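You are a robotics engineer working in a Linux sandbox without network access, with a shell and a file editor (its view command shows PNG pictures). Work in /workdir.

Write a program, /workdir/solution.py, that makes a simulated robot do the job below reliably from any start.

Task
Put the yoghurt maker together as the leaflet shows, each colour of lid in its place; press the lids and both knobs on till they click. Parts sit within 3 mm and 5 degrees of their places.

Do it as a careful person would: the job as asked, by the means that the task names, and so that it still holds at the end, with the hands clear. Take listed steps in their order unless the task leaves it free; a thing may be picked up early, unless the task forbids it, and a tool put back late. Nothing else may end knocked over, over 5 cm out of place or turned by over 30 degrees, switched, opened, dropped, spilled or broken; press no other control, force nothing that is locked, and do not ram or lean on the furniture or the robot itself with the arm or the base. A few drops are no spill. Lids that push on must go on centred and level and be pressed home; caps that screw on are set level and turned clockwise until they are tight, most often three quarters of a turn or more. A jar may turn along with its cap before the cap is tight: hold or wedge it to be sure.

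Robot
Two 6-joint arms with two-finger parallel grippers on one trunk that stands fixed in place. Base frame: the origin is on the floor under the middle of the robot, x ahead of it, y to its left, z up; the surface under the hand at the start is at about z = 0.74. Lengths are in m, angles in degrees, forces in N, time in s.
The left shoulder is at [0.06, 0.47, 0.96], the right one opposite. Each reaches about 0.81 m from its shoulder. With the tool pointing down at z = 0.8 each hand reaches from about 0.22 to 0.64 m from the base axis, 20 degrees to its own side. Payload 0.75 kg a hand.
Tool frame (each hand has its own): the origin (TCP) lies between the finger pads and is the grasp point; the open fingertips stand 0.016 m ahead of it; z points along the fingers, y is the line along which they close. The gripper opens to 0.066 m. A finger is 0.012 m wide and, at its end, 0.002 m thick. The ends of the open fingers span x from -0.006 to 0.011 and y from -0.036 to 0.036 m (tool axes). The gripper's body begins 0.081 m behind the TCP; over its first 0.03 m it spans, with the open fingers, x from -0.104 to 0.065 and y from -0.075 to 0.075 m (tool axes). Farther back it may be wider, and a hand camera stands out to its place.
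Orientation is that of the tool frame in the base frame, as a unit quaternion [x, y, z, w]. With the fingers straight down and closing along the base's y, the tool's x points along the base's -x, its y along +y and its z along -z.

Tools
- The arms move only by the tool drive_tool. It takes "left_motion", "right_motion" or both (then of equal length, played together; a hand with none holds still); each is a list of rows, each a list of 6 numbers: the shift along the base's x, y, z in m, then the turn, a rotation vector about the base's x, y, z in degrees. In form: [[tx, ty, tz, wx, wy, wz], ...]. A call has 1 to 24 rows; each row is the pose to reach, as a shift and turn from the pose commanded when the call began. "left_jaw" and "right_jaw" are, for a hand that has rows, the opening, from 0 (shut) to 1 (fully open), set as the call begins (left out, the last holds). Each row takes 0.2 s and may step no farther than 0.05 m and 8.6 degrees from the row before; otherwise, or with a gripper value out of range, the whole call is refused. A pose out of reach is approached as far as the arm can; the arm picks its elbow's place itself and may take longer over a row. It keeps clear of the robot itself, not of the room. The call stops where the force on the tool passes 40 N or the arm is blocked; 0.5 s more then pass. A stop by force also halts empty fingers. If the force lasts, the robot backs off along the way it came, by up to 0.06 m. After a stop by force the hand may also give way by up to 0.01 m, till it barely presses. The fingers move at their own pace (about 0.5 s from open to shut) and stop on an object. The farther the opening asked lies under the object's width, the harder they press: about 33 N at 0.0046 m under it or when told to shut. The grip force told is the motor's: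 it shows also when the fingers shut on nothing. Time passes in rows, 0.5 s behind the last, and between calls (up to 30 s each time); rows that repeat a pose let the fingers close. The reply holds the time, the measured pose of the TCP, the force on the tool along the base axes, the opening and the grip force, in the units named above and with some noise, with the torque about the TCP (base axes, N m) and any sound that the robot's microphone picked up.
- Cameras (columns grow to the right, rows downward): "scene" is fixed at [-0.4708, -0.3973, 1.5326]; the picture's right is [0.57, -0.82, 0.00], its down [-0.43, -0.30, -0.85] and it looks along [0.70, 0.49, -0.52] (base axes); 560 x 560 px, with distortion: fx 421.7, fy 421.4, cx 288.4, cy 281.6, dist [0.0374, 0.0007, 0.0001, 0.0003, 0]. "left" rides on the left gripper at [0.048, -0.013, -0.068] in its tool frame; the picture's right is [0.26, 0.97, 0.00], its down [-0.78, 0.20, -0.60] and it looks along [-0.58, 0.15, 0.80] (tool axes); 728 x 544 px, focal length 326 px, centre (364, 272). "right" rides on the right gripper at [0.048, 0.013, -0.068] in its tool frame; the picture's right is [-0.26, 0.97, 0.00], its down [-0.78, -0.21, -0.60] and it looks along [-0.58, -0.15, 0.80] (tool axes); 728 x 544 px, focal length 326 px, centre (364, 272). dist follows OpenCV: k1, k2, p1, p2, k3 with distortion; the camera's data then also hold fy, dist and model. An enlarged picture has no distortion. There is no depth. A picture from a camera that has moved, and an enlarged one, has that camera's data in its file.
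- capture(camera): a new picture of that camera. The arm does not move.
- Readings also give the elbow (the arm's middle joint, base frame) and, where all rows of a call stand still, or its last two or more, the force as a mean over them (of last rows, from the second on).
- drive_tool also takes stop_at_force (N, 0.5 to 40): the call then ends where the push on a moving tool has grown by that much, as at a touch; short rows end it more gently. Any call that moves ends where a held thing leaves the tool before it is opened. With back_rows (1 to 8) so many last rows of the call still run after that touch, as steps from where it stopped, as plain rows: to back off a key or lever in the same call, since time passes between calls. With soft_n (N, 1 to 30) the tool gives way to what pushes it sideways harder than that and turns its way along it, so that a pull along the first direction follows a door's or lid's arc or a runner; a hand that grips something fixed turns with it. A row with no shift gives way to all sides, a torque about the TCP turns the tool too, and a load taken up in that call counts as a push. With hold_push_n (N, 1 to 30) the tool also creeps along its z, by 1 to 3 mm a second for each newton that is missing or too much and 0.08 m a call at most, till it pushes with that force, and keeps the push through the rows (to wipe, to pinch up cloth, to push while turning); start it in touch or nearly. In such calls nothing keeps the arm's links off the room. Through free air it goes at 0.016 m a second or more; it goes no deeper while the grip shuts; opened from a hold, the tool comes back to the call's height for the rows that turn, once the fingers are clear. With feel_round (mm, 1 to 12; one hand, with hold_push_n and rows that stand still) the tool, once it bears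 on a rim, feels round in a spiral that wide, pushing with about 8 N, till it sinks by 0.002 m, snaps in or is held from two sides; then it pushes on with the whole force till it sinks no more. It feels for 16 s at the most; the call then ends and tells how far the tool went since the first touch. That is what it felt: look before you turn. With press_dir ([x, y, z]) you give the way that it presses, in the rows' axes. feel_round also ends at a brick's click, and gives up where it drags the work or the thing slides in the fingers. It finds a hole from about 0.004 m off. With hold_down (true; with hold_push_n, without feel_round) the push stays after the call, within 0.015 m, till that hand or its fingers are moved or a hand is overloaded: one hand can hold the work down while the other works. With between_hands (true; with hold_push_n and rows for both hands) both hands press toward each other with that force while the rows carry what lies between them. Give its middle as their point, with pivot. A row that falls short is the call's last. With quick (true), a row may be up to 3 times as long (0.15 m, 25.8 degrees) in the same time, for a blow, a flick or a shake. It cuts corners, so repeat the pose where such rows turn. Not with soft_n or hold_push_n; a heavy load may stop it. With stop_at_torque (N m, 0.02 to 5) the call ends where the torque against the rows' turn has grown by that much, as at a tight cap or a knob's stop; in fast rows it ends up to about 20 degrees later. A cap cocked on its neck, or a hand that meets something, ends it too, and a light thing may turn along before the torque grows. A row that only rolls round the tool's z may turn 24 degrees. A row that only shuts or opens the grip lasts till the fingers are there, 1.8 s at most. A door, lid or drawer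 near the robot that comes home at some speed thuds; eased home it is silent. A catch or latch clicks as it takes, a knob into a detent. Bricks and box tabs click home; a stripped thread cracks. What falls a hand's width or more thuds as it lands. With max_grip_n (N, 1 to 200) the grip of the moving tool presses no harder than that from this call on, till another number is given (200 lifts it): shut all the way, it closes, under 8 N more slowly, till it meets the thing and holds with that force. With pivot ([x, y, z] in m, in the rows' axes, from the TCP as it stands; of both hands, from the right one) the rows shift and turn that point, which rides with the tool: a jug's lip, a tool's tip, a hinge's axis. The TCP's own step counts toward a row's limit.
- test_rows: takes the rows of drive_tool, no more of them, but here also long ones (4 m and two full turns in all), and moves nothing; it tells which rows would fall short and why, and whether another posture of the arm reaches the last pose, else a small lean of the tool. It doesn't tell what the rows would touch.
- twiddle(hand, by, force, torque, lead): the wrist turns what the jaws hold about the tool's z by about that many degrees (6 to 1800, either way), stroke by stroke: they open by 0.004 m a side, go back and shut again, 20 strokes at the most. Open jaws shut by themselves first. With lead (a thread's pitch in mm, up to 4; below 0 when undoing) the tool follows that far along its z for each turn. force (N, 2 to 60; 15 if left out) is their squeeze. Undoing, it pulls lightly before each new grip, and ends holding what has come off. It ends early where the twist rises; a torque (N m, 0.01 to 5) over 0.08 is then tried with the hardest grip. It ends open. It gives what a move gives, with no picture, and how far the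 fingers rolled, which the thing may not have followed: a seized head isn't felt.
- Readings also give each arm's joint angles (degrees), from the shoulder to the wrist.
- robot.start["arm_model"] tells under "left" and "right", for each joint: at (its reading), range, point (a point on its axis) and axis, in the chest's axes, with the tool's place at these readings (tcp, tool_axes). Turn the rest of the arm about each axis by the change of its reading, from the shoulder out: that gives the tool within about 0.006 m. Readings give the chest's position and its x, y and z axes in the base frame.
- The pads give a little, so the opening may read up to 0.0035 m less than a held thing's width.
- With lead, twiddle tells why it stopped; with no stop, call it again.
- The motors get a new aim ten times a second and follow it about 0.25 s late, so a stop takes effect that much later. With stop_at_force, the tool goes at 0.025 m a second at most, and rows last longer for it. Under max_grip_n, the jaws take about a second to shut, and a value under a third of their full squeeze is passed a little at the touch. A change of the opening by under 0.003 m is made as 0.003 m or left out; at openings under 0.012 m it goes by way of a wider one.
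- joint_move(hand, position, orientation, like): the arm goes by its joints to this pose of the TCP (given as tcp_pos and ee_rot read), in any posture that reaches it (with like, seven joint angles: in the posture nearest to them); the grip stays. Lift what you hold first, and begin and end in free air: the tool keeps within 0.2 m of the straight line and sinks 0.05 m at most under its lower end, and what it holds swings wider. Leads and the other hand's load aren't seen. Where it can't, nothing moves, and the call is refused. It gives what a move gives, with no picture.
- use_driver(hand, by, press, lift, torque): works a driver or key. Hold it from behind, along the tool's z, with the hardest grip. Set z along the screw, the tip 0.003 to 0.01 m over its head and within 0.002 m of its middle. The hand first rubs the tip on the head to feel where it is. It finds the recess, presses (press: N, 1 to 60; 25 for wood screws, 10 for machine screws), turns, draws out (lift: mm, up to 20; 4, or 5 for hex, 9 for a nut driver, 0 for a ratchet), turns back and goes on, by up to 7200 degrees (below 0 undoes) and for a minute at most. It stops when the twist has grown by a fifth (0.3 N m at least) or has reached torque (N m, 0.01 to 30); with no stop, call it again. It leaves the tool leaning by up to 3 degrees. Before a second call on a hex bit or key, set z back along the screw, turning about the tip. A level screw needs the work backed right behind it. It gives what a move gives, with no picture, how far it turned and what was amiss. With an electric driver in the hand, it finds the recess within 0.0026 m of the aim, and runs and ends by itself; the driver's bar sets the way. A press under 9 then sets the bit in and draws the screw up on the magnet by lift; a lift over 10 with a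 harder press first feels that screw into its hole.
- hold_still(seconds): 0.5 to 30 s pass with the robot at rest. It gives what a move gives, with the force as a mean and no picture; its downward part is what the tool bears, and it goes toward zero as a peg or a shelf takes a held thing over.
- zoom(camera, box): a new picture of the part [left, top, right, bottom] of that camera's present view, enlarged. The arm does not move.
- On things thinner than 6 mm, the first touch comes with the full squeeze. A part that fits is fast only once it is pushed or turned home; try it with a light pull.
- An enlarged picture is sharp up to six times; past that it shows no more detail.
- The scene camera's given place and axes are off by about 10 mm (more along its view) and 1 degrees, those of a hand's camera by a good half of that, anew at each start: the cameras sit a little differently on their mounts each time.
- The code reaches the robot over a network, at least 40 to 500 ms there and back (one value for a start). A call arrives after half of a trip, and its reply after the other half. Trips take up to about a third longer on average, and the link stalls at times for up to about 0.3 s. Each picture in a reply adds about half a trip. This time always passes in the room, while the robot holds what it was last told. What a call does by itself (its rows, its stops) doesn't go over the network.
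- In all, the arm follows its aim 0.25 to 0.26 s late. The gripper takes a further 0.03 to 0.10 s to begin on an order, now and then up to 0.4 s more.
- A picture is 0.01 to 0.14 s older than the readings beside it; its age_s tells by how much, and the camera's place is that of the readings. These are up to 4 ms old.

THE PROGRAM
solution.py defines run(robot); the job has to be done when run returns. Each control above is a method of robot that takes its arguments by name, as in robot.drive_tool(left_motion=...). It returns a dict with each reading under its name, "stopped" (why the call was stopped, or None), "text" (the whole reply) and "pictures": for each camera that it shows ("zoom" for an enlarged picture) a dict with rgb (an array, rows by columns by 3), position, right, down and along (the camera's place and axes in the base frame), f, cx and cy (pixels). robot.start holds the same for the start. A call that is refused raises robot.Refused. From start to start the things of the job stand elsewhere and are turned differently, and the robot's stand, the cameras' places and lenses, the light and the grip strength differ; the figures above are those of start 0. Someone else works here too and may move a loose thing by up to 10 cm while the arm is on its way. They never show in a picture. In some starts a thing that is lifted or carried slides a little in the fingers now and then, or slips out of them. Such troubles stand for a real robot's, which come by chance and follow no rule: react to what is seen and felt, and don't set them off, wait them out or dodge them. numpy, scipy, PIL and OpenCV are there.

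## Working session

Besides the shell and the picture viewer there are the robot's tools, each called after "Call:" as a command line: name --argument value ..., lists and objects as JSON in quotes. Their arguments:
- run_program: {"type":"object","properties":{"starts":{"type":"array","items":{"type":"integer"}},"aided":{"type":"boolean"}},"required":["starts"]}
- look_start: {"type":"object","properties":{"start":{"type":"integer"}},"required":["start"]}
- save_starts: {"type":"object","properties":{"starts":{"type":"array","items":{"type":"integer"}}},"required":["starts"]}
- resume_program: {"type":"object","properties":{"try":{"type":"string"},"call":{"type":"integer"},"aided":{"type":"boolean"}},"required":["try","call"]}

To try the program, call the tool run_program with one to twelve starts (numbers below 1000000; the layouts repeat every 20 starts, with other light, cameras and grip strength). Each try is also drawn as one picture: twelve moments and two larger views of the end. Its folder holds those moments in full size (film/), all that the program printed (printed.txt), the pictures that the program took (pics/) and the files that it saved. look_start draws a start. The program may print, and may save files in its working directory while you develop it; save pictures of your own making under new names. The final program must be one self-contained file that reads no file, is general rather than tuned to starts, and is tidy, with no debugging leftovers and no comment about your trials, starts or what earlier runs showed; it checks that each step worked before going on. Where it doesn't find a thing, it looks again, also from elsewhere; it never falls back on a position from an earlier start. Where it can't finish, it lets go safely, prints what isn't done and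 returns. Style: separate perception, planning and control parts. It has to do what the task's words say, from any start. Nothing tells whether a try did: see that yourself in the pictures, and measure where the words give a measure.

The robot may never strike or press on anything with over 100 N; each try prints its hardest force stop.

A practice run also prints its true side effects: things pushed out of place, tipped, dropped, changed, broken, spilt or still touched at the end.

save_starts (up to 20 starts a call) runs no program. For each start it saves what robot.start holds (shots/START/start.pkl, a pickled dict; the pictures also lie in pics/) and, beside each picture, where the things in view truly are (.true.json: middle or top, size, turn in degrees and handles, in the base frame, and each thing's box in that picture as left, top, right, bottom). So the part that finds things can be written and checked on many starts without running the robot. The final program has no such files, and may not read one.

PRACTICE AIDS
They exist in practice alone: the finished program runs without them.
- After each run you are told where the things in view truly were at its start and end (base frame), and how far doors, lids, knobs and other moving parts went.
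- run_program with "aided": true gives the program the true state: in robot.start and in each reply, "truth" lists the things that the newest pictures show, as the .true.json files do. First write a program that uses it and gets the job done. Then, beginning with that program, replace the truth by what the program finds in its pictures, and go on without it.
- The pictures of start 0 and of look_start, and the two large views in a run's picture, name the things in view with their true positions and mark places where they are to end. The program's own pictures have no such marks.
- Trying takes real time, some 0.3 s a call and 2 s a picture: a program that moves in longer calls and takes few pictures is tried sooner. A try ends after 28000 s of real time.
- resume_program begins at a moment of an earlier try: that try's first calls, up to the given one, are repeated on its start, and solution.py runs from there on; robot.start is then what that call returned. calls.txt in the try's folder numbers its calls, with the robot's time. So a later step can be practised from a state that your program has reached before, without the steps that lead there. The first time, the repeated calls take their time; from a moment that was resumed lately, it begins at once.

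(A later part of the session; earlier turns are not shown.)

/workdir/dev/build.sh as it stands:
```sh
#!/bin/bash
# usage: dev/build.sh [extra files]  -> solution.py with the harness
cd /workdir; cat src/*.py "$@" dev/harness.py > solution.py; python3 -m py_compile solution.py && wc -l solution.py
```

```bash
cd /workdir && cat src/30_fit.py src/32_find.py src/33_find_parts.py
```

```text
# ---------------------------------------------------------------------------
# Perception: pictures, and fitting a shape's edges to them.
# ---------------------------------------------------------------------------


class View:
    """A picture and the pose of its camera (x right, y down, z along)."""

    def __init__(self, picture, camera):
        self.rgb = picture["rgb"]
        self.height, self.width = self.rgb.shape[:2]
        self.focal = picture["f"]
        self.centre = np.array([picture["cx"], picture["cy"]]) - 0.5
        self.camera = camera
        smooth = cv2.GaussianBlur(self.rgb.astype(np.float32) / 255, (0, 0), 0.8)
        self.lab = cv2.cvtColor(smooth, cv2.COLOR_RGB2Lab)
        self.covered = np.zeros((self.height, self.width), bool)
        self._fields = {}

    @property
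    def eye(self):
        return self.camera[:3, 3]

    def project(self, points):
        local = (points - self.eye) @ self.camera[:3, :3]
        return self.centre + self.focal * local[..., :2] / np.maximum(local[..., 2:], 1e-3)

    def rays(self, pixels):
        slopes = (np.asarray(pixels, float) - self.centre) / self.focal
        local = np.concatenate([slopes, np.ones_like(slopes[..., :1])], axis=-1)
        return unit(local @ self.camera[:3, :3].T)

    def on_plane(self, pixels, height):
        rays = self.rays(pixels)
        return self.eye + rays * (height - self.eye[2]) / np.minimum(rays[..., 2:], -1e-3)

    def look_up(self, image, pixels):
        columns = np.clip(np.rint(pixels[..., 0]), 0, self.width - 1).astype(int)
        rows = np.clip(np.rint(pixels[..., 1]), 0, self.height - 1).astype(int)
        return image[rows, columns]

    def shows(self, pixels, border=5):
        inside = (pixels > border) & (pixels < [self.width - 1 - border, self.height - 1 - border])
        return inside.all(-1) & ~self.look_up(self.covered, pixels)

    def edge_field(self, blur):
        """For each pixel: the lightness gradient and the doubled direction of the colour
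        gradient, both levelled to at most one and spread over `blur` pixels."""
        if not self._fields:
            gx, gy = (cv2.Sobel(self.lab, cv2.CV_32F, *order) / 8 for order in ((1, 0), (0, 1)))
            xx, yy, xy = (gx * gx).sum(2), (gy * gy).sum(2), (gx * gy).sum(2)
            strength = np.sqrt(xx + yy)
            floor = 3 * float(np.median(strength)) + 0.3
            light = 1 / (strength + floor)
            colour = light / (strength + 1e-6)
            field = np.dstack([gx[..., 0] * light, gy[..., 0] * light,
                               (xx - yy) * colour, 2 * xy * colour])
            field[self.covered] = 0
            self._fields[0] = field
        if blur not in self._fields:
            self._fields[blur] = cv2.GaussianBlur(self._fields[0], (0, 0), blur)
        return self._fields[blur]

    def edge_profiles(self, pixels, normals, reach):
        """Offsets along the normals, and the change of colour there over two pixels."""
        offsets = np.arange(-reach - 1.5, reach + 1.51, 0.5)
        sideways = normals[:, ::-1] * [-1, 1]
        colour = 0
        for step in (-1.5, 0, 1.5):
            spots = (pixels + step * sideways)[:, None] + normals[:, None] * offsets[:, None]
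            colour = colour + cv2.remap(self.lab, spots.astype(np.float32), None,
                                        cv2.INTER_LINEAR, borderMode=cv2.BORDER_REPLICATE) / 3
        return offsets[2:-2], colour[:, 4:] - colour[:, :-4]


@dataclass
class Fit:
    """A shape's pose in a picture, and how well the picture bears it out."""

    pose: np.ndarray
    support: float          # share of the edge points in view that lie on an edge
    matched: int            # their number
    strain: float           # distance from the expected pose, in standard deviations
    spread: np.ndarray      # covariance of the shift of the shape's foot and of its turn

    def good(self, support=0.5, matched=25):
        return self.support >= support and self.matched >= matched


def freedom(pivot, origin, shifts=(0, 0, 0), turns=(0, 0, 0), axes=np.eye(3)):
    """Twists about the origin, one standard deviation each, for shifts along the axes and
    turns about the axes through the pivot."""
    columns = [np.r_[size * axis, 0, 0, 0] for size, axis in zip(shifts, axes.T) if size]
    columns += [size * np.r_[np.cross(axis, origin - pivot), axis]
                for size, axis in zip(turns, axes.T) if size]
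    return np.array(columns).T


class EdgeFitter:
    """Finds the pose near an expected one at which a shape's edges lie on the picture's."""

    def __init__(self, view, shape, expected, twists, screens=(), spacing=5):
        self.view, self.shape, self.expected, self.screens = view, shape, expected, screens
        values, vectors = np.linalg.eigh(twists @ twists.T)
        keep = values > 1e-12
        self.twists = vectors[:, keep] * np.sqrt(values[keep])
        self.size = self.twists.shape[1]
        self.step = spacing / view.focal

    def pose(self, x):
        return twisted(self.expected, self.twists @ x, self.expected[:3, 3])

    def samples(self, x):
        """The visible edge points in the shape's frame, their pixels, normals and signs."""
        view, pose = self.view, self.pose(x)
        eye = carry(inverse(pose), view.eye)
        local, along, outward, sign = self.shape.edge_points(eye, self.step)
        points = carry(pose, local)
        pixels = view.project(points)
        seen = view.shows(pixels) & ((points - view.eye) @ view.camera[:3, 2] > 0.02)
        seen &= ~self.shape.hides(eye, local)
        for shape, place in self.screens:
            back = inverse(place)
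            seen &= ~shape.hides(carry(back, view.eye), carry(back, points), 1.2 * MM)
        tangents = unit(view.project(carry(pose, local + 1e-5 * along)) - pixels)
        normals = tangents[:, ::-1] * [-1, 1]
        out = view.project(carry(pose, local + 1e-5 * outward)) - pixels
        normals *= np.where((normals * out).sum(1) < 0, -1, 1)[:, None]
        return local[seen], pixels[seen], normals[seen], sign[seen]

    def scores(self, xs, samples, blur):
        """Mean edge evidence under the samples for each row of xs."""
        stride = max(1, len(samples[0]) // 300)
        local, _, normals, sign = (column[::stride] for column in samples)
        twists = xs @ self.twists.T
        arms = local @ self.expected[:3, :3].T
        points = arms @ turn(twists[:, 3:]).transpose(0, 2, 1)
        points += (self.expected[:3, 3] + twists[:, :3])[:, None]
        nx, ny = normals.T
        either = np.where(sign == 0, 1.0, 0.4)
        weights = np.c_[0.6 * sign * nx, 0.6 * sign * ny,
                        either * (nx * nx - ny * ny), either * 2 * nx * ny]
        field = self.view.look_up(self.view.edge_field(blur), self.view.project(points))
        return np.einsum("knc,nc->k", field, weights.astype(np.float32)) / len(local)

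    def search(self, rng, draws):
        """Cross-entropy search from the prior, on ever sharper edge fields."""
        mean, scatter = np.zeros(self.size), np.eye(self.size) * 1.3 ** 2
        for count, blur in zip([4] + [1] * 7, (4, 4, 2.5, 2.5, 1.5, 1.5, 1, 1)):
            samples = self.samples(mean)
            if len(samples[0]) < 6:
                break
            xs = rng.multivariate_normal(mean, scatter, count * draws)
            worth = self.scores(xs, samples, blur) * (1 - 0.006 * (xs ** 2).sum(1))
            best = xs[np.argsort(-worth)[:max(8, draws // 20)]]
            mean = best[:len(best) // 2].mean(0)
            scatter = 0.7 * np.atleast_2d(np.cov(best.T)) + 0.3 * scatter * 0.5
        return mean

    def matches(self, samples, reach):
        """For each sample: the offset of the nearest strong edge, and whether there is one."""
        _, pixels, normals, sign = samples
        offsets, change = self.view.edge_profiles(pixels, normals, reach)
        strength = np.linalg.norm(change, axis=2) * (change[..., 0] * sign[:, None] >= 0)
        middle = strength[:, 1:-1]
        peak = (middle >= strength[:, :-2]) & (middle > strength[:, 2:]) & (middle > 1.5)
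        worth = peak * np.sqrt(middle) * np.exp(-(offsets[1:-1] / reach) ** 2)
        rows, best = np.arange(len(pixels)), worth.argmax(1) + 1
        before, top, after = (strength[rows, best + k] for k in (-1, 0, 1))
        exact = 0.25 * (before - after) / np.minimum(before - 2 * top + after, -1e-6)
        return offsets[best] + np.clip(exact, -0.5, 0.5), worth.max(1) > 0

    def refine(self, x, reaches=(4, 3, 2, 2)):
        """Robust Gauss-Newton steps onto the nearest edges."""
        view, information = self.view, np.eye(self.size)
        for reach in reaches:
            samples = self.samples(x)
            local, pixels, normals, _ = samples
            if len(local) < 6:
                return Fit(self.expected, 0.0, 0, 0.0, self.twists @ self.twists.T)
            offsets, found = self.matches(samples, reach)
            targets = pixels + normals * offsets[:, None]

            def misses(at):
                return ((view.project(carry(self.pose(at), local)) - targets) * normals).sum(1)

            miss = misses(x)
            slopes = np.array([misses(x + 1e-3 * e) - miss for e in np.eye(self.size)]).T * 1e3
            for _ in range(3):
                weights = found / (1 + (3 * miss / reach) ** 2) ** 2
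                information = (slopes.T * weights) @ slopes + np.eye(self.size)
                x = x - np.linalg.solve(information, (slopes.T * weights) @ miss + x)
                miss = misses(x)
        on_edge = found & (np.abs(miss) < 0.9)
        spread = self.twists @ np.linalg.inv(information) @ self.twists.T
        return Fit(self.pose(x), float(on_edge.mean()), int(on_edge.sum()), length(x), spread)

    def fit(self, tries=2, draws=250):
        rng = np.random.default_rng(0)
        starts = [np.zeros(self.size)] + [self.search(rng, draws) for _ in range(tries)]
        fits = [self.refine(x) for x in starts]
        return max(fits, key=lambda fit: fit.matched * fit.support * (1 - 0.006 * fit.strain ** 2))


# ---------------------------------------------------------------------------
# Perception: finding things anywhere in a picture.
# ---------------------------------------------------------------------------


def finger_mask(view, tool, opening, margin):
    """The pixels that the fingers cover, with a margin in pixels."""
    mask = np.zeros((view.height, view.width), np.uint8)
    for sections in finger_sections(opening):
        for piece in zip(sections[:-1], sections[1:]):
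            corners = carry(tool, np.vstack(piece))
            points = np.linspace(corners[:, None], corners[None], 9).reshape(-1, 3)
            points = points[(points - view.eye) @ view.camera[:3, 2] > 2 * MM]
            if len(points):
                cv2.fillConvexPoly(mask, cv2.convexHull(view.project(points).astype(np.int32)), 1)
    return cv2.dilate(mask, np.ones((2 * margin + 1,) * 2, np.uint8)) > 0


def find_fingers(picture, lens):
    """The camera's pose in the tool's frame, and the fit of the open fingers that gives it."""
    view = View(picture, lens)
    twists = freedom(view.eye, np.zeros(3), ArmModel.LIKELY[6:9], ArmModel.LIKELY[9:12],
                     lens[:3, :3])
    fit = EdgeFitter(view, finger_outlines(FULL_OPENING), np.eye(4), twists).fit(6, 600)
    return inverse(fit.pose) @ lens, fit


class Overhead:
    """A picture spread out on a level plane, with rows along x and columns along y."""

    CELL = 1.5 * MM
    GRID = np.stack(np.meshgrid(np.arange(0.14, 0.92, CELL), np.arange(-0.68, 0.68, CELL),
                                indexing="ij"), axis=-1).astype(np.float32)

    def __init__(self, view, height):
        points = np.dstack([self.GRID, np.full(self.GRID.shape[:2], height, np.float32)])
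        pixels = view.project(points).astype(np.float32)
        steep = unit(view.eye - points)[..., 2] > 0.35
        self.seen = view.shows(pixels) & steep
        self.lab = cv2.remap(view.lab, pixels, None, cv2.INTER_LINEAR)
        self._directions = None

    def directions(self):
        """Doubled direction of the colour gradient, levelled to at most one."""
        if self._directions is None:
            gx, gy = (cv2.Sobel(self.lab, cv2.CV_32F, *order) / 8 for order in ((0, 1), (1, 0)))
            xx, yy, xy = (gx * gx).sum(2), (gy * gy).sum(2), (gx * gy).sum(2)
            strength = np.sqrt(xx + yy)
            weight = self.seen / ((strength + 1e-6) * (strength + 1.5))
            self._directions = [(xx - yy) * weight, 2 * xy * weight]
        return self._directions

    def ring_evidence(self, radius, width):
        """For a ring about each cell: its edge evidence, and the share of it in view."""
        reach = int((radius + 2 * width) / self.CELL) + 1
        dx, dy = np.mgrid[-reach:reach + 1, -reach:reach + 1] * self.CELL
        band = np.exp(-0.5 * ((np.hypot(dx, dy) - radius) / width) ** 2)
        band /= band.sum()
        angle = 2 * np.arctan2(dy, dx)

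        def gather(image, kernel):
            return cv2.filter2D(image.astype(np.float32), -1, kernel,
                                borderType=cv2.BORDER_CONSTANT)

        along, across = self.directions()
        return (gather(along, band * np.cos(angle)) + gather(across, band * np.sin(angle)),
                gather(self.seen, band))


def ring_centres(views, rim, floor, count, width=1.2 * MM):
    """The feet of the things that best show this rim, (r, z), standing on the floor."""
    radius, height = rim
    evidence, share = np.sum([Overhead(view, floor + height).ring_evidence(radius, width)
                              for view in views], axis=0)
    worth = evidence / (share + 0.5)
    window = np.ones((int(min(radius, 0.03) / Overhead.CELL) | 1,) * 2, np.uint8)
    cells = np.argwhere((worth == cv2.dilate(worth, window)) & (worth > 0.05))
    cells = cells[np.argsort(-worth[tuple(cells.T)])[:count]]
    return [np.r_[Overhead.GRID[tuple(cell)], floor] for cell in cells]


def find_base(view, shape, shake):
    """Fit of the base wherever it stands; `shake` is how far the camera may be off: (m, rad)."""
    fits = []
    for foot in ring_centres([view], LIP, TABLE, 2, width=2 * MM + shake[0] / 2):
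        twists = np.hstack([freedom(foot, foot, [shake[0] + 3 * MM] * 2 + [shake[0]],
                                    [shake[1], shake[1], 7 * DEG])])
        for yaw in (0, -20 * DEG, 20 * DEG):
            fits.append(EdgeFitter(view, shape, standing(foot, yaw), twists).fit(2, 500))
            if fits[-1].good(0.65, 300):
                return fits[-1]
    return max(fits, key=lambda fit: fit.support * fit.matched, default=None)


def fit_base(view, shape, expected, screens=()):
    """Fit of the base within a few millimetres of where it is expected."""
    foot = expected[:3, 3]
    twists = np.hstack([freedom(foot, foot, [2 * MM, 2 * MM, 0.7 * MM], [0, 0, 1.5 * DEG]),
                        freedom(view.eye, foot, turns=[0.1 * DEG] * 3)])
    return EdgeFitter(view, shape, expected, twists, screens).fit(2)


def on_table(pose):
    return standing(np.r_[pose[:2, 3], TABLE], bearing(pose[:3, 0]))


def shows_box(view, base):
    """Whether the picture shows the control box where this pose of the base has it."""
    twists = freedom(base[:3, 3], base[:3, 3], [1 * MM] * 3)
    shape = BOX_OUTLINE + CONTROL_BOX + BOWL.blank()
    return EdgeFitter(view, shape, base, twists, spacing=3).fit(1).good(0.55, 40)


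def find_leaflet(views, behind):
    """The leaflet's pose, sought on a grid about the point `behind` and then fitted."""
    expected = pose_of(behind, LEAFLET_LEAN)
    twists = freedom(behind, behind, [0.05, 0.08, 0], [0, 0, 7 * DEG])
    fitters = [EdgeFitter(view, LEAFLET, expected, twists, spacing=12) for view in views]
    samples = [fitter.samples(np.zeros(3)) for fitter in fitters]
    steps = np.stack(np.meshgrid(np.arange(-2, 2.01, 0.1), np.arange(-2, 2.01, 0.1),
                                 np.arange(-2, 2.01, 0.4)), axis=-1).reshape(-1, 3)
    xs = np.linalg.lstsq(fitters[0].twists, twists @ steps.T, rcond=None)[0].T
    worth = sum(len(seen[0]) * fitter.scores(xs, seen, 2.5)
                for fitter, seen in zip(fitters, samples) if len(seen[0]))
    best = fitters[0].pose(xs[np.argmax(worth)])
    twists = freedom(best[:3, 3], best[:3, 3], [4 * MM, 4 * MM, 1 * MM], [0, 0, 1.5 * DEG])
    return max((EdgeFitter(view, LEAFLET, best, twists).fit(1) for view in views),
               key=lambda fit: fit.matched)


# ---------------------------------------------------------------------------
# Perception: the loose parts and the bare table.
# ---------------------------------------------------------------------------


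@dataclass(eq=False)
class Part:
    kind: Kind
    pose: np.ndarray
    colour: str

    @property
    def foot(self):
        return self.pose[:3, 3]


def tint_of(lab):
    return lab[..., 1:] / (lab[..., :1] + 16)


def colour_of(view, kind, pose, screens=()):
    """Which of its kind's colours the part at this pose shows; None if it shows none of them."""
    if kind is DOME:
        return kind.colours[0]
    around = np.array([level(angle) for angle in np.arange(0, 360, 15) * DEG])
    bands = ([(1, 0.5), (1, 0.7), (0.83, 1)] if kind is JAR else [(0.3, 1), (0.6, 1)])
    local = np.vstack([r * kind.radius * around + z * kind.height * UP for r, z in bands])
    points = carry(pose, local)
    seen = view.shows(view.project(points))
    for shape, place in [(kind.shape, pose), *screens]:
        back = inverse(place)
        seen &= ~shape.hides(carry(back, view.eye), carry(back, points), -0.5 * MM)
    if seen.sum() < 6:
        return None
    tint = np.median(tint_of(view.look_up(view.lab, view.project(points[seen]))), axis=0)
    gaps = {name: length(tint - known) for name, known in TINTS.items()}
    best = min(kind.colours, key=gaps.get)
    return best if gaps[best] <= min(gaps.values()) else None


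def fit_standing(view, kind, foot, doubt, screens=(), tries=1):
    """Fit of a part that stands upright within about `doubt` of this foot."""
    twists = freedom(foot, foot, [doubt, doubt, 3.5 * MM])
    return EdgeFitter(view, kind.shape, standing(foot), twists, screens, spacing=4).fit(tries, 120)


def fit_held(view, kind, held, doubt):
    """Fit of a part that lies in the fingers about as expected; `doubt` widens the search."""
    expected = view.tool @ held
    twists = freedom(carry(view.tool, PINCH), expected[:3, 3],
                     [2.5 * MM * doubt, 0.7 * MM, 2.5 * MM * doubt],
                     [1 * DEG, 4 * DEG * doubt, 0], view.tool[:3, :3])
    return EdgeFitter(view, kind.shape, expected, twists).fit(2 * doubt)


def fit_seated(view, kind, home, screens):
    """Fit of a part that may sit a little high, askew or off the middle of its seat."""
    twists = freedom(home, home, [1.5 * MM, 1.5 * MM, 2 * MM], [2 * DEG, 2 * DEG, 0])
    return EdgeFitter(view, kind.shape, standing(home), twists, screens, spacing=3).fit(2)


def part_at(views, kind, foot):
    """How well the pictures bear out a part near this foot, and the part."""
    sightings = []
    for view in views:
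        if view.shows(view.project(foot + kind.height * UP)):
            fit = fit_standing(view, kind, foot, 2.5 * MM)
            if fit.good(0.45, 20):
                sightings.append((fit, colour_of(view, kind, fit.pose)))
    colours = [colour for _, colour in sightings]
    colour = max(colours, key=colours.count, default=None)
    if colour is None:
        return 0, None
    fits = [fit for fit, seen in sightings if seen == colour]
    weights = [np.linalg.inv(4 * fit.spread[:3, :3] + MM ** 2 * np.eye(3)) for fit in fits]
    foot = np.linalg.solve(sum(weights), sum(w @ f.pose[:3, 3] for w, f in zip(weights, fits)))
    worth = max(fit.support * fit.matched / (fit.matched + 5) for fit in fits)
    return worth, Part(kind, standing(foot), colour)


def find_parts(views, wanted, is_free):
    """The parts standing in the pictures; `wanted` lists the kind and colour of each that is
    sought, and `is_free` tells whether a point of the table may hold one."""
    candidates = []
    for kind in dict.fromkeys(kind for kind, _ in wanted):
        count = sum(sought is kind for sought, _ in wanted) + 4
        feet = [foot for foot in ring_centres(views, kind.rim, TRAY - 2 * MM, 30) if is_free(foot)]
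        candidates += [part_at(views, kind, foot) for foot in feet[:count]]
    wanted, parts = list(wanted), []
    for worth, part in sorted(candidates, key=lambda candidate: -candidate[0]):
        if worth > 0.45 and (part.kind, part.colour) in wanted and all(
                length(flat(part.foot - other.foot)) > 0.8 * (part.kind.radius + other.kind.radius)
                for other in parts):
            dbg('part',part.kind.name,part.colour,part.foot/MM,worth)
            wanted.remove((part.kind, part.colour))
            parts.append(part)
    return parts


def bare_spots(views, feet, radius=0.033):
    """Points of the table between the things at `feet` that show nothing but the table."""
    planes = [Overhead(view, TABLE) for view in views]
    grid = Overhead.GRID
    tints = [tint_of(plane.lab) for plane in planes]
    samples = np.vstack([tint[plane.seen][::200] for plane, tint in zip(planes, tints)])
    vivid = samples[np.linalg.norm(samples - TINTS["white"], axis=1) > 0.2]
    table = np.median(vivid, axis=0)
    bare = np.any([plane.seen & (np.linalg.norm(tint - table, axis=2) < 0.12)
                   for plane, tint in zip(planes, tints)], axis=0)
    room = cv2.distanceTransform(bare.astype(np.uint8), cv2.DIST_L2, 5) * Overhead.CELL
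    outline = cv2.convexHull(np.array([foot[:2] for foot in feet], np.float32))
    return [np.r_[point, TABLE] for point in grid[::10, ::10][room[::10, ::10] > radius]
            if cv2.pointPolygonTest(outline, point.tolist(), True) > -0.04]
```

```bash
cd /workdir && cat src/35_calibration.py src/40_world.py src/45_plan.py src/70_survey.py
```

```text
# ---------------------------------------------------------------------------
# Perception: learning the arms' errors from pictures of the base.
# ---------------------------------------------------------------------------


def whitening(spread, shift, angle):
    """Matrix that scales a pose's error to standard deviations, given a floor to its spread."""
    floor = np.diag(np.repeat([shift, angle], 3) ** 2)
    return np.linalg.inv(np.linalg.cholesky(spread + floor))


class Calibration:
    """Joint estimate of both arms' errors and of the places where the base has stood."""

    LIKELY_STAND = np.array([0.1, 0.1, 0.3 * MM, 30 * DEG])

    def __init__(self, models):
        self.models = list(models)
        self.stands = []
        self.sightings = []
        self.lenses = {}
        self.values = np.zeros(len(self.models) * len(ArmModel.LIKELY))
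        self.spread = np.eye(len(self.values))

    def apply(self, values):
        """Sets the models' errors; gives the base's pose at each stand."""
        errors, moves = np.split(values, [len(self.models) * len(ArmModel.LIKELY)])
        for model, error in zip(self.models, errors.reshape(len(self.models), -1)):
            model.errors = error * ArmModel.LIKELY
        return [twisted(stand, np.r_[move[:3], 0, 0, move[3]], stand[:3, 3])
                for stand, move in zip(self.stands, moves.reshape(-1, 4) * self.LIKELY_STAND)]

    def base(self):
        return self.apply(self.values)[-1]

    def misses(self, values):
        stands, misses = self.apply(values), [values]
        for model, joints, seen, stand, scale in self.sightings:
            miss = scale @ difference(model.camera(joints) @ seen, stands[stand])
            misses.append(miss / (1 + (miss @ miss / 30) ** 2) ** 0.2)
        for model, (lens, scale) in self.lenses.items():
            misses.append(scale @ difference(model.lens() @ inverse(lens), np.eye(4)))
        return np.concatenate(misses)

    def solve(self):
        result = least_squares(self.misses, self.values, method="lm")
        self.values = result.x
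        self.spread = np.linalg.inv(result.jac.T @ result.jac)
        self.apply(self.values)

    def add_fingers(self, model, lens, fit):
        self.lenses[model] = (lens, whitening(4 * fit.spread, 0.3 * MM, 0.4 * DEG))
        self.solve()

    def add_stand(self, pose):
        self.stands.append(on_table(pose))
        self.values = np.r_[self.values, np.zeros(4)]

    def add_sighting(self, model, joints, view, fit):
        self.sightings.append((model, joints, inverse(view.camera) @ fit.pose, len(self.stands) - 1,
                               whitening(4 * fit.spread, 0.3 * MM, 0.1 * DEG)))
        self.solve()

    def doubts(self, model, joints):
        """Twists, one standard deviation each, by which the base may seem out of place in a
        picture taken with these joint angles."""
        base, camera = self.base(), model.camera(joints)
        twists = []
        for step in np.linalg.cholesky(self.spread).T * 0.01:
            other = self.apply(self.values + step)[-1]
            twists.append(difference(camera @ inverse(model.camera(joints)) @ other, base) * 100)
        self.apply(self.values)
        return np.transpose(twists)


# ---------------------------------------------------------------------------
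# Planning: what is known of the table, and how a hand keeps clear of it.
# ---------------------------------------------------------------------------

STAND_FRONT, STAND_TOP = 0.19, 0.84     # the robot's own stand, which overlooks the table


@dataclass(eq=False)
class Seat:
    """A place in the finished maker, in the base's frame."""

    name: str
    kind: Kind
    place: np.ndarray
    colour: str
    under: "Seat" = None    # the seat whose part bears this one
    filled: bool = False


class World:
    """The base, the leaflet, the loose parts, and the seats with what is fitted in them."""

    def __init__(self):
        self.base = None
        self.leaflet = None
        self.loose = []
        self.spots = []
        self.timer = Seat("timer knob", TIMER_KNOB, SHAFT, "black")
        self.jars = [Seat(f"jar {k + 1}", JAR, socket, "terracotta")
                     for k, socket in enumerate(SOCKETS)]
        self.lids = [Seat(f"{colour} lid on {jar.name}", LID, jar.place + JAR_SHOULDER * UP, colour,
                          jar) for jar, colour in zip(self.jars, LID_COLOURS)]
        self.dome = Seat("dome", DOME, DOME_SEAT, "clear")
        self.handle = Seat("dome knob", DOME_KNOB, DOME_SEAT + DOME_TOP * UP, "green", self.dome)
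        self.steps = [[self.timer], self.jars, self.lids, [self.dome], [self.handle]]
        self.seats = [seat for step in self.steps for seat in step]

    def foot_of(self, seat):
        return carry(self.base, seat.place)

    def next_seats(self):
        """The empty seats of the first step that is not finished."""
        empty = ([seat for seat in step if not seat.filled] for step in self.steps)
        return next(filter(None, empty), [])

    def wanted(self):
        """Kind and colour of each part that is not fitted yet."""
        return [(seat.kind, seat.colour) for seat in self.seats if not seat.filled]

    def maker(self, without=None):
        """Shape of the base with what is fitted to it."""
        fitted = [seat for seat in self.seats if seat.filled and seat is not without]
        return sum((seat.kind.shape.at(seat.place) for seat in fitted), EMPTY_BASE)

    def screens(self, without=None):
        """Shapes and poses of the things that may hide a part."""
        return ([(part.kind.shape, part.pose) for part in self.loose if part is not without]
                + [(self.maker(without), self.base)])

    def drums(self, without=None):
        """Upright cylinders round everything but one part or seat: x, y, radius and top."""
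        bodies = [(part.foot, part.kind) for part in self.loose if part is not without]
        bodies += [(self.foot_of(seat), seat.kind) for seat in self.seats
                   if seat.filled and seat is not without]
        drums = [(*foot[:2], kind.radius, foot[2] + (DOME_TOP if kind is DOME else kind.height))
                 for foot, kind in bodies]
        if self.base is not None:
            drums.append((*self.base[:2, 3], BASE_RADIUS, TABLE + DOME_SEAT[2]))
            drums.append((*self.base[:2, 3], LIP[0] + 1 * MM, TABLE + LIP[1]))
            for side in (-1, 1):
                corner = carry(self.base, SHAFT + [0, side * 22 * MM, 0])
                drums.append((*corner[:2], 32 * MM, corner[2]))
        return np.reshape(drums, (-1, 4))

    def clearance(self, points, without=None):
        """Distance of each point from the nearest thing in the room, the table aside."""
        gaps = np.hypot(np.maximum(points[..., 0] - STAND_FRONT, 0),
                        np.maximum(points[..., 2] - STAND_TOP, 0))
        for x, y, radius, top in self.drums(without):
            beside = np.hypot(points[..., 0] - x, points[..., 1] - y) - radius
            gaps = np.minimum(gaps, np.hypot(np.maximum(beside, 0),
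                                             np.maximum(points[..., 2] - top, 0)))
        if self.leaflet is not None:
            up, left, out = np.moveaxis(carry(inverse(self.leaflet), points), -1, 0)
            beyond = [up - LEAFLET_SIZE[0], np.abs(left) - LEAFLET_SIZE[1] / 2, out]
            gaps = np.minimum(gaps, np.linalg.norm(np.maximum(beyond, 0), axis=0))
        return gaps

    def hand_gaps(self, poses, opening, without=None):
        """The clearance of each point of a hand at each of a stack of poses."""
        local = hand_points(opening)
        points = local @ np.swapaxes(poses[..., :3, :3], -1, -2) + poses[..., None, :3, 3]
        over_table = np.where(local[:, 2] < -20 * MM, np.maximum(points[..., 2] - TRAY, 0), np.inf)
        return np.minimum(self.clearance(points, without), over_table)

    def is_free(self, point):
        """Whether a point of the table lies outside the maker and in front of the leaflet."""
        if length(flat(point - self.base[:3, 3])) < BASE_RADIUS + 0.01:
            return False
        up, left, out = carry(inverse(self.leaflet), point)
        return out > 0 or abs(left) > LEAFLET_SIZE[1] / 2

    def travel_height(self):
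        """The height at which things pass over all that stands on the table."""
        return max(self.drums()[:, 3].max(initial=0), TRAY + JAR.height) + 0.02


# ---------------------------------------------------------------------------
# Planning: where to look from, and how to come at a part or a seat.
# ---------------------------------------------------------------------------

SIGHT = unit(np.array([-0.3, 0, 0.95]))     # the camera's freest line of sight, in tool axes
TILTS = np.arange(0, 49, 4) * DEG
SWINGS = np.arange(-84, 85, 12) * DEG
RELAY_COST = 1.0


def viewpoint(model, world, target, distance, swing=0.0, slant=20 * DEG, roll=0.0):
    """A pose from which the camera sees the target, as near as can be to the one described: the
    line of sight slants from the vertical, and swings from the arm's own heading."""
    changes = np.array([(farther, lower) for farther in np.arange(0, 0.2, 0.02)
                        for lower in np.arange(-20, 45, 5) * DEG])
    changes = changes[np.argsort(np.hypot(changes[:, 0] / 0.1, changes[:, 1] / (20 * DEG)))]
    poses = []
    for farther, lower in changes:
        rotation = (tool_rotation(model.heading_to(target) + swing, slant + lower - 18 * DEG)
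                    @ turn(roll * SIGHT))
        reach = model.lens()[:3, 3] + (distance + farther) * SIGHT
        poses.append(pose_of(target - rotation @ reach, rotation))
    poses = np.array(poses)
    good = ((poses[:, 2, 3] > world.travel_height() + 0.045) & model.reaches(poses)
            & (world.hand_gaps(poses, FULL_OPENING).min(-1) > 0.04))
    return poses[good][0] if good.any() else None


def overlook(model, world, above, target, height=0.19):
    """A pose turned like `above`, and no lower, from which the camera sees the target."""
    eye = (above @ model.lens())[:3, 3]
    sight = above[:3, :3] @ SIGHT
    rise = max(target[2] + height * -sight[2] - eye[2], 0)
    shift = target + sight * (eye[2] + rise - target[2]) / sight[2] - eye
    inward = -level(model.heading_to(above[:3, 3]))
    poses = np.array([shifted(above, share * shift + back * inward)
                      for share in (1, 0.7, 0.4, 0) for back in (0, 0.02, 0.04, 0.06)])
    good = model.reaches(poses) & (world.hand_gaps(poses, FULL_OPENING).min(-1) > 0.015)
    return poses[good][0] if good.any() else above


def rest_pose(model):
    """Beside the work, high and out of the other arm's way."""
    shoulder = model.chain.shoulder
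    return pose_of([shoulder[0] + 0.26, 0.87 * shoulder[1], TABLE + 0.24],
                   tool_rotation(-np.sign(shoulder[1]) * 15 * DEG, 0))


def route(model, world, start, goal):
    """The corners of a way over the table to the goal that keeps clear of the leaflet."""
    def drawn_in(pose, by):
        return shifted(pose, -by * level(model.heading_to(pose[:3, 3])))

    def room(corners):
        poses = np.array([between(a, b, share) for a, b in zip([start] + corners, corners)
                          for share in np.linspace(0, 1, 12)])
        return world.hand_gaps(poses, FULL_OPENING).min(-1)

    ways = [[goal]]
    for by in (0.04, 0.08, 0.12, 0.16):
        ways += [[drawn_in(start, by), goal], [drawn_in(goal, by), goal],
                 [drawn_in(start, by), drawn_in(goal, by), goal]]
    enough = min(0.03, 0.8 * room([goal])[[0, -1]].min())
    return next((way for way in ways if room(way).min() >= enough), None) or max(
        ways, key=lambda way: room(way).min())


def grasp_pose(kind, foot, heading, tilt):
    """The tool's pose when it holds an upright part that has its foot here."""
    rotation = tool_rotation(heading, tilt)
    tips = (finger_sections(0)[0, 0] * [1, 0, 1] - PINCH) @ rotation.T
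    return pose_of(foot + (kind.tips - tips[:, 2].min()) * UP - rotation @ PINCH, rotation)


def holding(held, like, foot):
    """The tool's pose, turned much like the given one, with the held part upright here."""
    rotation = turn(aligning((like @ held)[:3, 2], UP)) @ like[:3, :3]
    return pose_of(foot - rotation @ held[:3, 3], rotation)


def wide_for(kind):
    """The opening with which the fingers pass a part."""
    return max(kind.width + 12 * MM, 24 * MM)


def backed(poses, rise):
    """The poses drawn back along their fingers until they are higher by this much."""
    return shifted(poses, poses[..., :3, 2] * rise / poses[..., 2:3, 2])


def sighting_rise(kind):
    """How far over its grasp the hand takes a last look at a part."""
    return kind.height - kind.tips + 0.028


class Stances:
    """The best way, for each tilt, in which an arm can hold a part at one place."""

    def __init__(self, model, world, kind, foot, taken=None):
        """`taken` is the part itself, if the hand comes empty to fetch it."""
        heading = model.heading_to(foot)
        poses = np.array([[grasp_pose(kind, foot, heading + swing, tilt) for swing in SWINGS]
                          for tilt in TILTS])
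        lift = world.travel_height() - foot[2]
        costs = np.where(model.stretch(poses) < model.REACH[1], (SWINGS / (70 * DEG)) ** 2, np.inf)
        costs[costs < np.inf] += np.where(
            model.reaches(shifted(poses[costs < np.inf], lift * UP)), 0, np.inf)
        rises = np.array([0, 0.5, 1]) * sighting_rise(kind) if taken else [0]
        gaps = np.min([world.hand_gaps(backed(poses[costs < np.inf], rise), wide_for(kind), taken)
                       for rise in rises], axis=0)
        tight = (np.maximum(1 - gaps / (14 * MM), 0) ** 2).sum(-1)
        costs[costs < np.inf] += np.where(gaps.min(-1, initial=1) > 1.2 * MM, 0.15 * tight, np.inf)
        self.costs = costs.min(1)
        self.poses = poses[np.arange(len(TILTS)), costs.argmin(1)]


@dataclass
class Leg:
    """One carry of a part by one arm: to its seat, or to a spot where it changes hands."""

    cost: float
    model: ArmModel
    part: Part
    take: np.ndarray
    leave: np.ndarray
    spot: np.ndarray = None


def best_leg(model, part, taking, leaving, spot=None):
    tilting = (TILTS / (25 * DEG)) ** 2 * (1 if spot is None else 0.4)
    costs = taking.costs + leaving.costs + tilting
    best = np.argmin(costs)
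    return Leg(costs[best], model, part, taking.poses[best], leaving.poses[best], spot)


def relay_spots(models, world, kind, count=5):
    """Free spots, apart from each other, that lie well for both arms."""
    drums = world.drums()

    def worth(spot):
        room = (np.linalg.norm(drums[:, :2] - spot[:2], axis=1) - drums[:, 2]).min() - kind.radius
        far = max(length(flat(spot - model.chain.shoulder)) for model in models)
        return min(room, 0.035) - max(far, 0.55) if room > 0.015 else -np.inf

    chosen = []
    for spot in sorted(world.spots, key=worth, reverse=True):
        if len(chosen) < count and worth(spot) > -np.inf and all(
                length(spot - other) > 0.028 for other in chosen):
            chosen.append(spot)
    return chosen


def plan_leg(models, world, seat):
    """The next carry toward filling the seat, or None if no part can be brought there."""
    kind = seat.kind
    parts = [part for part in world.loose if (part.kind, part.colour) == (kind, seat.colour)]
    fitting = {model: Stances(model, world, kind, world.foot_of(seat)) for model in models}
    taking = {(model, part): Stances(model, world, kind, part.foot, part)
              for model in models for part in parts}
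    legs = [best_leg(model, part, stances, fitting[model])
            for (model, part), stances in taking.items()]
    if kind is not DOME and min((leg.cost for leg in legs), default=0) > RELAY_COST:
        for spot in relay_spots(models, world, kind):
            relayed = Part(kind, standing(spot), seat.colour)
            there = {model: Stances(model, world, kind, spot, relayed) for model in models}
            onward = min(best_leg(model, relayed, there[model], fitting[model]).cost
                         for model in models)
            for (model, part), stances in taking.items():
                legs.append(best_leg(model, part, stances, there[model], spot))
                legs[-1].cost += onward + RELAY_COST
    return min((leg for leg in legs if leg.cost < np.inf), key=lambda leg: leg.cost, default=None)


def next_seat(models, world, seats):
    """Of these seats the one farthest from the arms, since the hand leans over the nearer ones."""
    return max(seats, key=lambda seat: min(length(flat(world.foot_of(seat) - model.chain.shoulder))
                                           for model in models))


# ---------------------------------------------------------------------------
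# Control: looking round.
# ---------------------------------------------------------------------------


class Failure(Exception):
    """A step that cannot be done."""


class Trouble(Exception):
    """Things are not as they were last seen."""


class Surveyor:
    """Moves the hands' cameras about to learn the arms' errors and where things are."""

    # Distance, swing, slant and roll of the views of the base from which an arm is calibrated.
    TOUR = [(0.28, 0, 25, 0), (0.24, 25, 35, -15), (0.20, 20, 15, 20), (0.18, 0, 5, 0),
            (0.20, -25, 20, -15), (0.22, -20, 45, 20), (0.20, 5, 48, -5), (0.17, 0, 28, 0)]
    # The points of the table at which each camera is aimed to see all that its arm can reach.
    AIMS = {"left": [(0.46, 0.08), (0.34, 0.16), (0.42, 0.34), (0.56, 0.30)],
            "right": [(0.33, -0.08), (0.48, -0.12), (0.62, -0.18), (0.66, -0.33), (0.48, -0.29),
                      (0.33, -0.26)]}

    def __init__(self, robot, world):
        self.robot, self.world = robot, world
        self.arms = [Arm(robot, side) for side in ("left", "right")]
        self.calibration = Calibration(arm.model for arm in self.arms)
        self.active = None

    def use(self, arm):
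        """Gives the table to this arm."""
        if self.active not in (None, arm):
            self.rest(self.active)
        self.active = arm

    def nearest_first(self):
        return sorted(self.arms, key=lambda arm: arm is not self.active)

    def travel(self, arm, goal, *onward, **options):
        """Takes a hand over the table to the goal, and straight on from there."""
        corners = route(arm.model, self.world, arm.pose, goal)
        return arm.move(*corners, *onward, pace=0.042, **options)

    def rest(self, arm):
        self.travel(arm, rest_pose(arm.model))

    def look_at(self, arm, target, distance, *angles):
        """A picture of the target and its joint angles, or None if the arm can't get a view."""
        pose = viewpoint(arm.model, self.world, target, distance, *angles)
        if pose is None:
            return None
        self.use(arm)
        self.travel(arm, pose, rest=2)
        return arm.picture()

    def calibrate(self):
        """Learns both arms' errors from the base, and finds the leaflet."""
        for arm in self.arms:
            self.rest(arm)
            self.learn_fingers(arm)
        shots = [(arm, shot) for arm in self.arms for shot in self.tour(arm)]
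        views = [arm.view(*shot) for arm, shot in shots]
        fit = find_leaflet(views, flat(self.world.base[:3, 3]) + [0.16, 0, TABLE])
        dbg('leaflet',fit.support,fit.matched,fit.pose[:3,3]/MM,bearing(fit.pose[:3,0])/DEG)
        if fit.good(0.4, 100):
            self.world.leaflet = fit.pose
        self.find_box()

    def find_box(self):
        """Settles which of the bowl's six like sides bears the control box."""
        for sixth in (0, 0, 1, -1, 2, -2, 3):
            base = self.world.base @ standing(0, sixth * 60 * DEG)
            for arm in self.arms[::-1]:
                shot = self.look_at(arm, carry(base, SHAFT), 0.18, 0, 30 * DEG)
                if shot and shows_box(arm.view(*shot), base):
                    self.world.base = base
                    return
        raise Failure("the control box was not found")

    def track_base(self, view, screens=()):
        """Follows a small move of the base, and tells whether the picture showed it."""
        fit = fit_base(view, self.world.maker(), self.world.base, screens)
        dbg('base',fit.support,fit.matched,difference(fit.pose,self.world.base)/np.repeat([MM,DEG],3))
        if fit.good(0.4, 60):
            self.world.base = on_table(fit.pose)
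        return fit.good(0.4, 60)

    def find_base_again(self):
        world = self.world
        for distance, swing in ((0.26, 0), (0.32, 20), (0.32, -20)):
            for arm in self.nearest_first():
                shot = self.look_at(arm, world.base[:3, 3] + 0.04 * UP, distance, swing * DEG)
                if shot is None:
                    continue
                view = arm.view(*shot)
                if self.track_base(view):
                    return
                fit = find_base(view, world.maker(), (2 * MM, 0.5 * DEG))
                if fit and fit.good(0.45, 200):
                    world.base = on_table(fit.pose)
                    return self.find_box()
        raise Failure("the base was not found again")

    def survey(self):
        """Finds the loose parts and the bare spots of the table; looks again from other angles
        while a part is missing."""
        world, views = self.world, []
        for swing, slant, distance in ((0, 20, 0.28), (25, 10, 0.24), (-25, 30, 0.3)):
            for arm in self.nearest_first():
                shots = [self.look_at(arm, np.r_[aim, TRAY], distance, swing * DEG, slant * DEG)
                         for aim in self.AIMS[arm.side]]
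                views += [arm.view(*shot) for shot in shots if shot]
            world.loose = find_parts(views, world.wanted(), world.is_free)
            if len(world.loose) == len(world.wanted()):
                break
        if not world.spots:
            feet = [part.foot for part in world.loose] + [world.foot_of(world.timer)]
            world.spots = bare_spots(views, feet)
            dbg('spots',len(world.spots))

    def learn_fingers(self, arm):
        lens, fit = find_fingers(self.robot.start["pictures"][arm.side], arm.model.mount)
        if not fit.good(0.8) or arm.opening < FULL_OPENING - 1 * MM:
            arm.set_opening(FULL_OPENING)
            lens, fit = find_fingers(arm.picture()[0], arm.model.mount)
        if fit.good(0.7):
            self.calibration.add_fingers(arm.model, lens, fit)
            arm.fingers_known = True

    def tour(self, arm):
        """Looks at the base from all sides; gives the pictures that showed it."""
        shots = []
        for aim in self.AIMS[arm.side] if self.world.base is None else ():
            shot = self.look_at(arm, np.r_[aim, TABLE], 0.32)
            if shot and self.sight_base(arm, *shot):
                shots.append(shot)
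                break
        if self.world.base is None:
            raise Failure("the base was not found")
        for distance, *angles in self.TOUR * 2:
            shot = self.look_at(arm, self.world.base[:3, 3] + 0.04 * UP, distance,
                                *np.radians(angles))
            if shot and self.sight_base(arm, *shot):
                shots.append(shot)
            if len(shots) >= len(self.TOUR):
                break
        if len(shots) < 4:
            raise Failure(f"the {arm.side} camera does not make out the base")
        return shots

    def sight_base(self, arm, picture, joints):
        """Adds a picture of the base to the calibration, and tells whether it showed it."""
        view, calibration, fit = arm.view(picture, joints), self.calibration, None
        if calibration.stands:
            base = calibration.base()
            twists = np.hstack([1.5 * calibration.doubts(arm.model, joints),
                                freedom(view.eye, base[:3, 3], [1 * MM] * 3, [0.3 * DEG] * 3)])
            fit = EdgeFitter(view, EMPTY_BASE, base, twists).fit(3, 500)
            dbg('sight',arm.side,fit.support,fit.matched,fit.strain,difference(fit.pose,base)/np.repeat([MM,DEG],3))
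        if fit is None or not fit.good(0.5, 300):
            learnt = sum(sighting[0] is arm.model for sighting in calibration.sightings) > 1
            fit = find_base(view, EMPTY_BASE, (3 * MM, 1 * DEG) if learnt else (10 * MM, 4 * DEG))
            dbg('find_base',fit and (fit.support,fit.matched,fit.pose[:3,3]))
            if fit is None or not fit.good(0.5, 300):
                return False
            if learnt or not calibration.stands:
                calibration.add_stand(fit.pose)
        calibration.add_sighting(arm.model, joints, view, fit)
        self.world.base = calibration.base()
        self.world.leaflet = pose_of(self.world.base[:3, 3] + [0.11, 0, 0], LEAFLET_LEAN)
        return True
```

```bash
cd /workdir && dev/build.sh && ls runs
```

```text
1896 solution.py
002_start0
003_start0
004_start0
005_start1
006_start8
007_start8
008_start0
009_start0
010_start3
011_start1
011_start10
011_start14
011_start3
011_start8
012_start0
013_start0
014_start0
015_start0
```

Call:
run_program --starts '[0]' --aided true

```text
start 0: the program ran to its end; ended at 946 s after 622 calls; force stops 0; side effects: none; picture: runs/016_start0/film.png
truly, at the start (base frame, m): yoghurt maker middle [0.461, 0.069, 0.768], turned -89.0 degrees; stoneware jar middle [0.54, -0.24, 0.777], turned 180.0 degrees; stoneware jar middle [0.54, -0.31, 0.777], turned 180.0 degrees; stoneware jar middle [0.47, -0.24, 0.777], turned 180.0 degrees; stoneware jar middle [0.47, -0.31, 0.777], turned 180.0 degrees; stoneware jar middle [0.54, -0.17, 0.777], turned 180.0 degrees; stoneware jar middle [0.47, -0.17, 0.777], turned 180.0 degrees; stoneware jar middle [0.696, -0.214, 0.771], turned -126.0 degrees; yoghurt maker dome middle [0.475, 0.343, 0.775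], turned -169.0 degrees; jar lid middle [0.4, -0.24, 0.752], turned 180.0 degrees; jar lid middle [0.33, -0.17, 0.752], turned 180.0 degrees; jar lid middle [0.4, -0.31, 0.752], turned 180.0 degrees; jar lid middle [0.33, -0.24, 0.752], turned 180.0 degrees; jar lid middle [0.4, -0.1, 0.752], turned 180.0 degrees; jar lid middle [0.4, -0.17, 0.752], turned 180.0 degrees; jar lid middle [0.33, -0.31, 0.752], turned 180.0 degrees
truly, at the end (base frame, m): yoghurt maker middle [0.46, 0.069, 0.768], turned -89.0 degrees; stoneware jar middle [0.48, 0.135, 0.801], turned -171.0 degrees; stoneware jar middle [0.537, 0.104, 0.801], turned -149.0 degrees; stoneware jar middle [0.483, 0.069, 0.801], turned -147.0 degrees; stoneware jar middle [0.484, 0.004, 0.801], turned -165.0 degrees; stoneware jar middle [0.426, 0.1, 0.801], turned -159.0 degrees; stoneware jar middle [0.426, 0.035, 0.801], turned -163.0 degrees; stoneware jar middle [0.539, 0.038, 0.801], turned -100.0 degrees; yoghurt maker dome middle [0.482, 0.07, 0.823], turned 170.0 degrees; jar lid middle [0.483, 0.069, 0.828], turned -174.0 degrees; jar lid middle [0.48, 0.135, 0.828], turned -166.0 degrees; jar lid middle [0.426, 0.035, 0.828], turned -165.0 degrees; jar lid middle [0.426, 0.1, 0.828], turned -164.0 degrees; jar lid middle [0.484, 0.004, 0.828], turned 168.0 degrees; jar lid middle [0.537, 0.104, 0.828], turned -139.0 degrees; jar lid middle [0.539, 0.038, 0.828], turned -176.0 degrees
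Looking again: the timer knob has gone from its place.
Looking again: the jar has slipped from the fingers.
```

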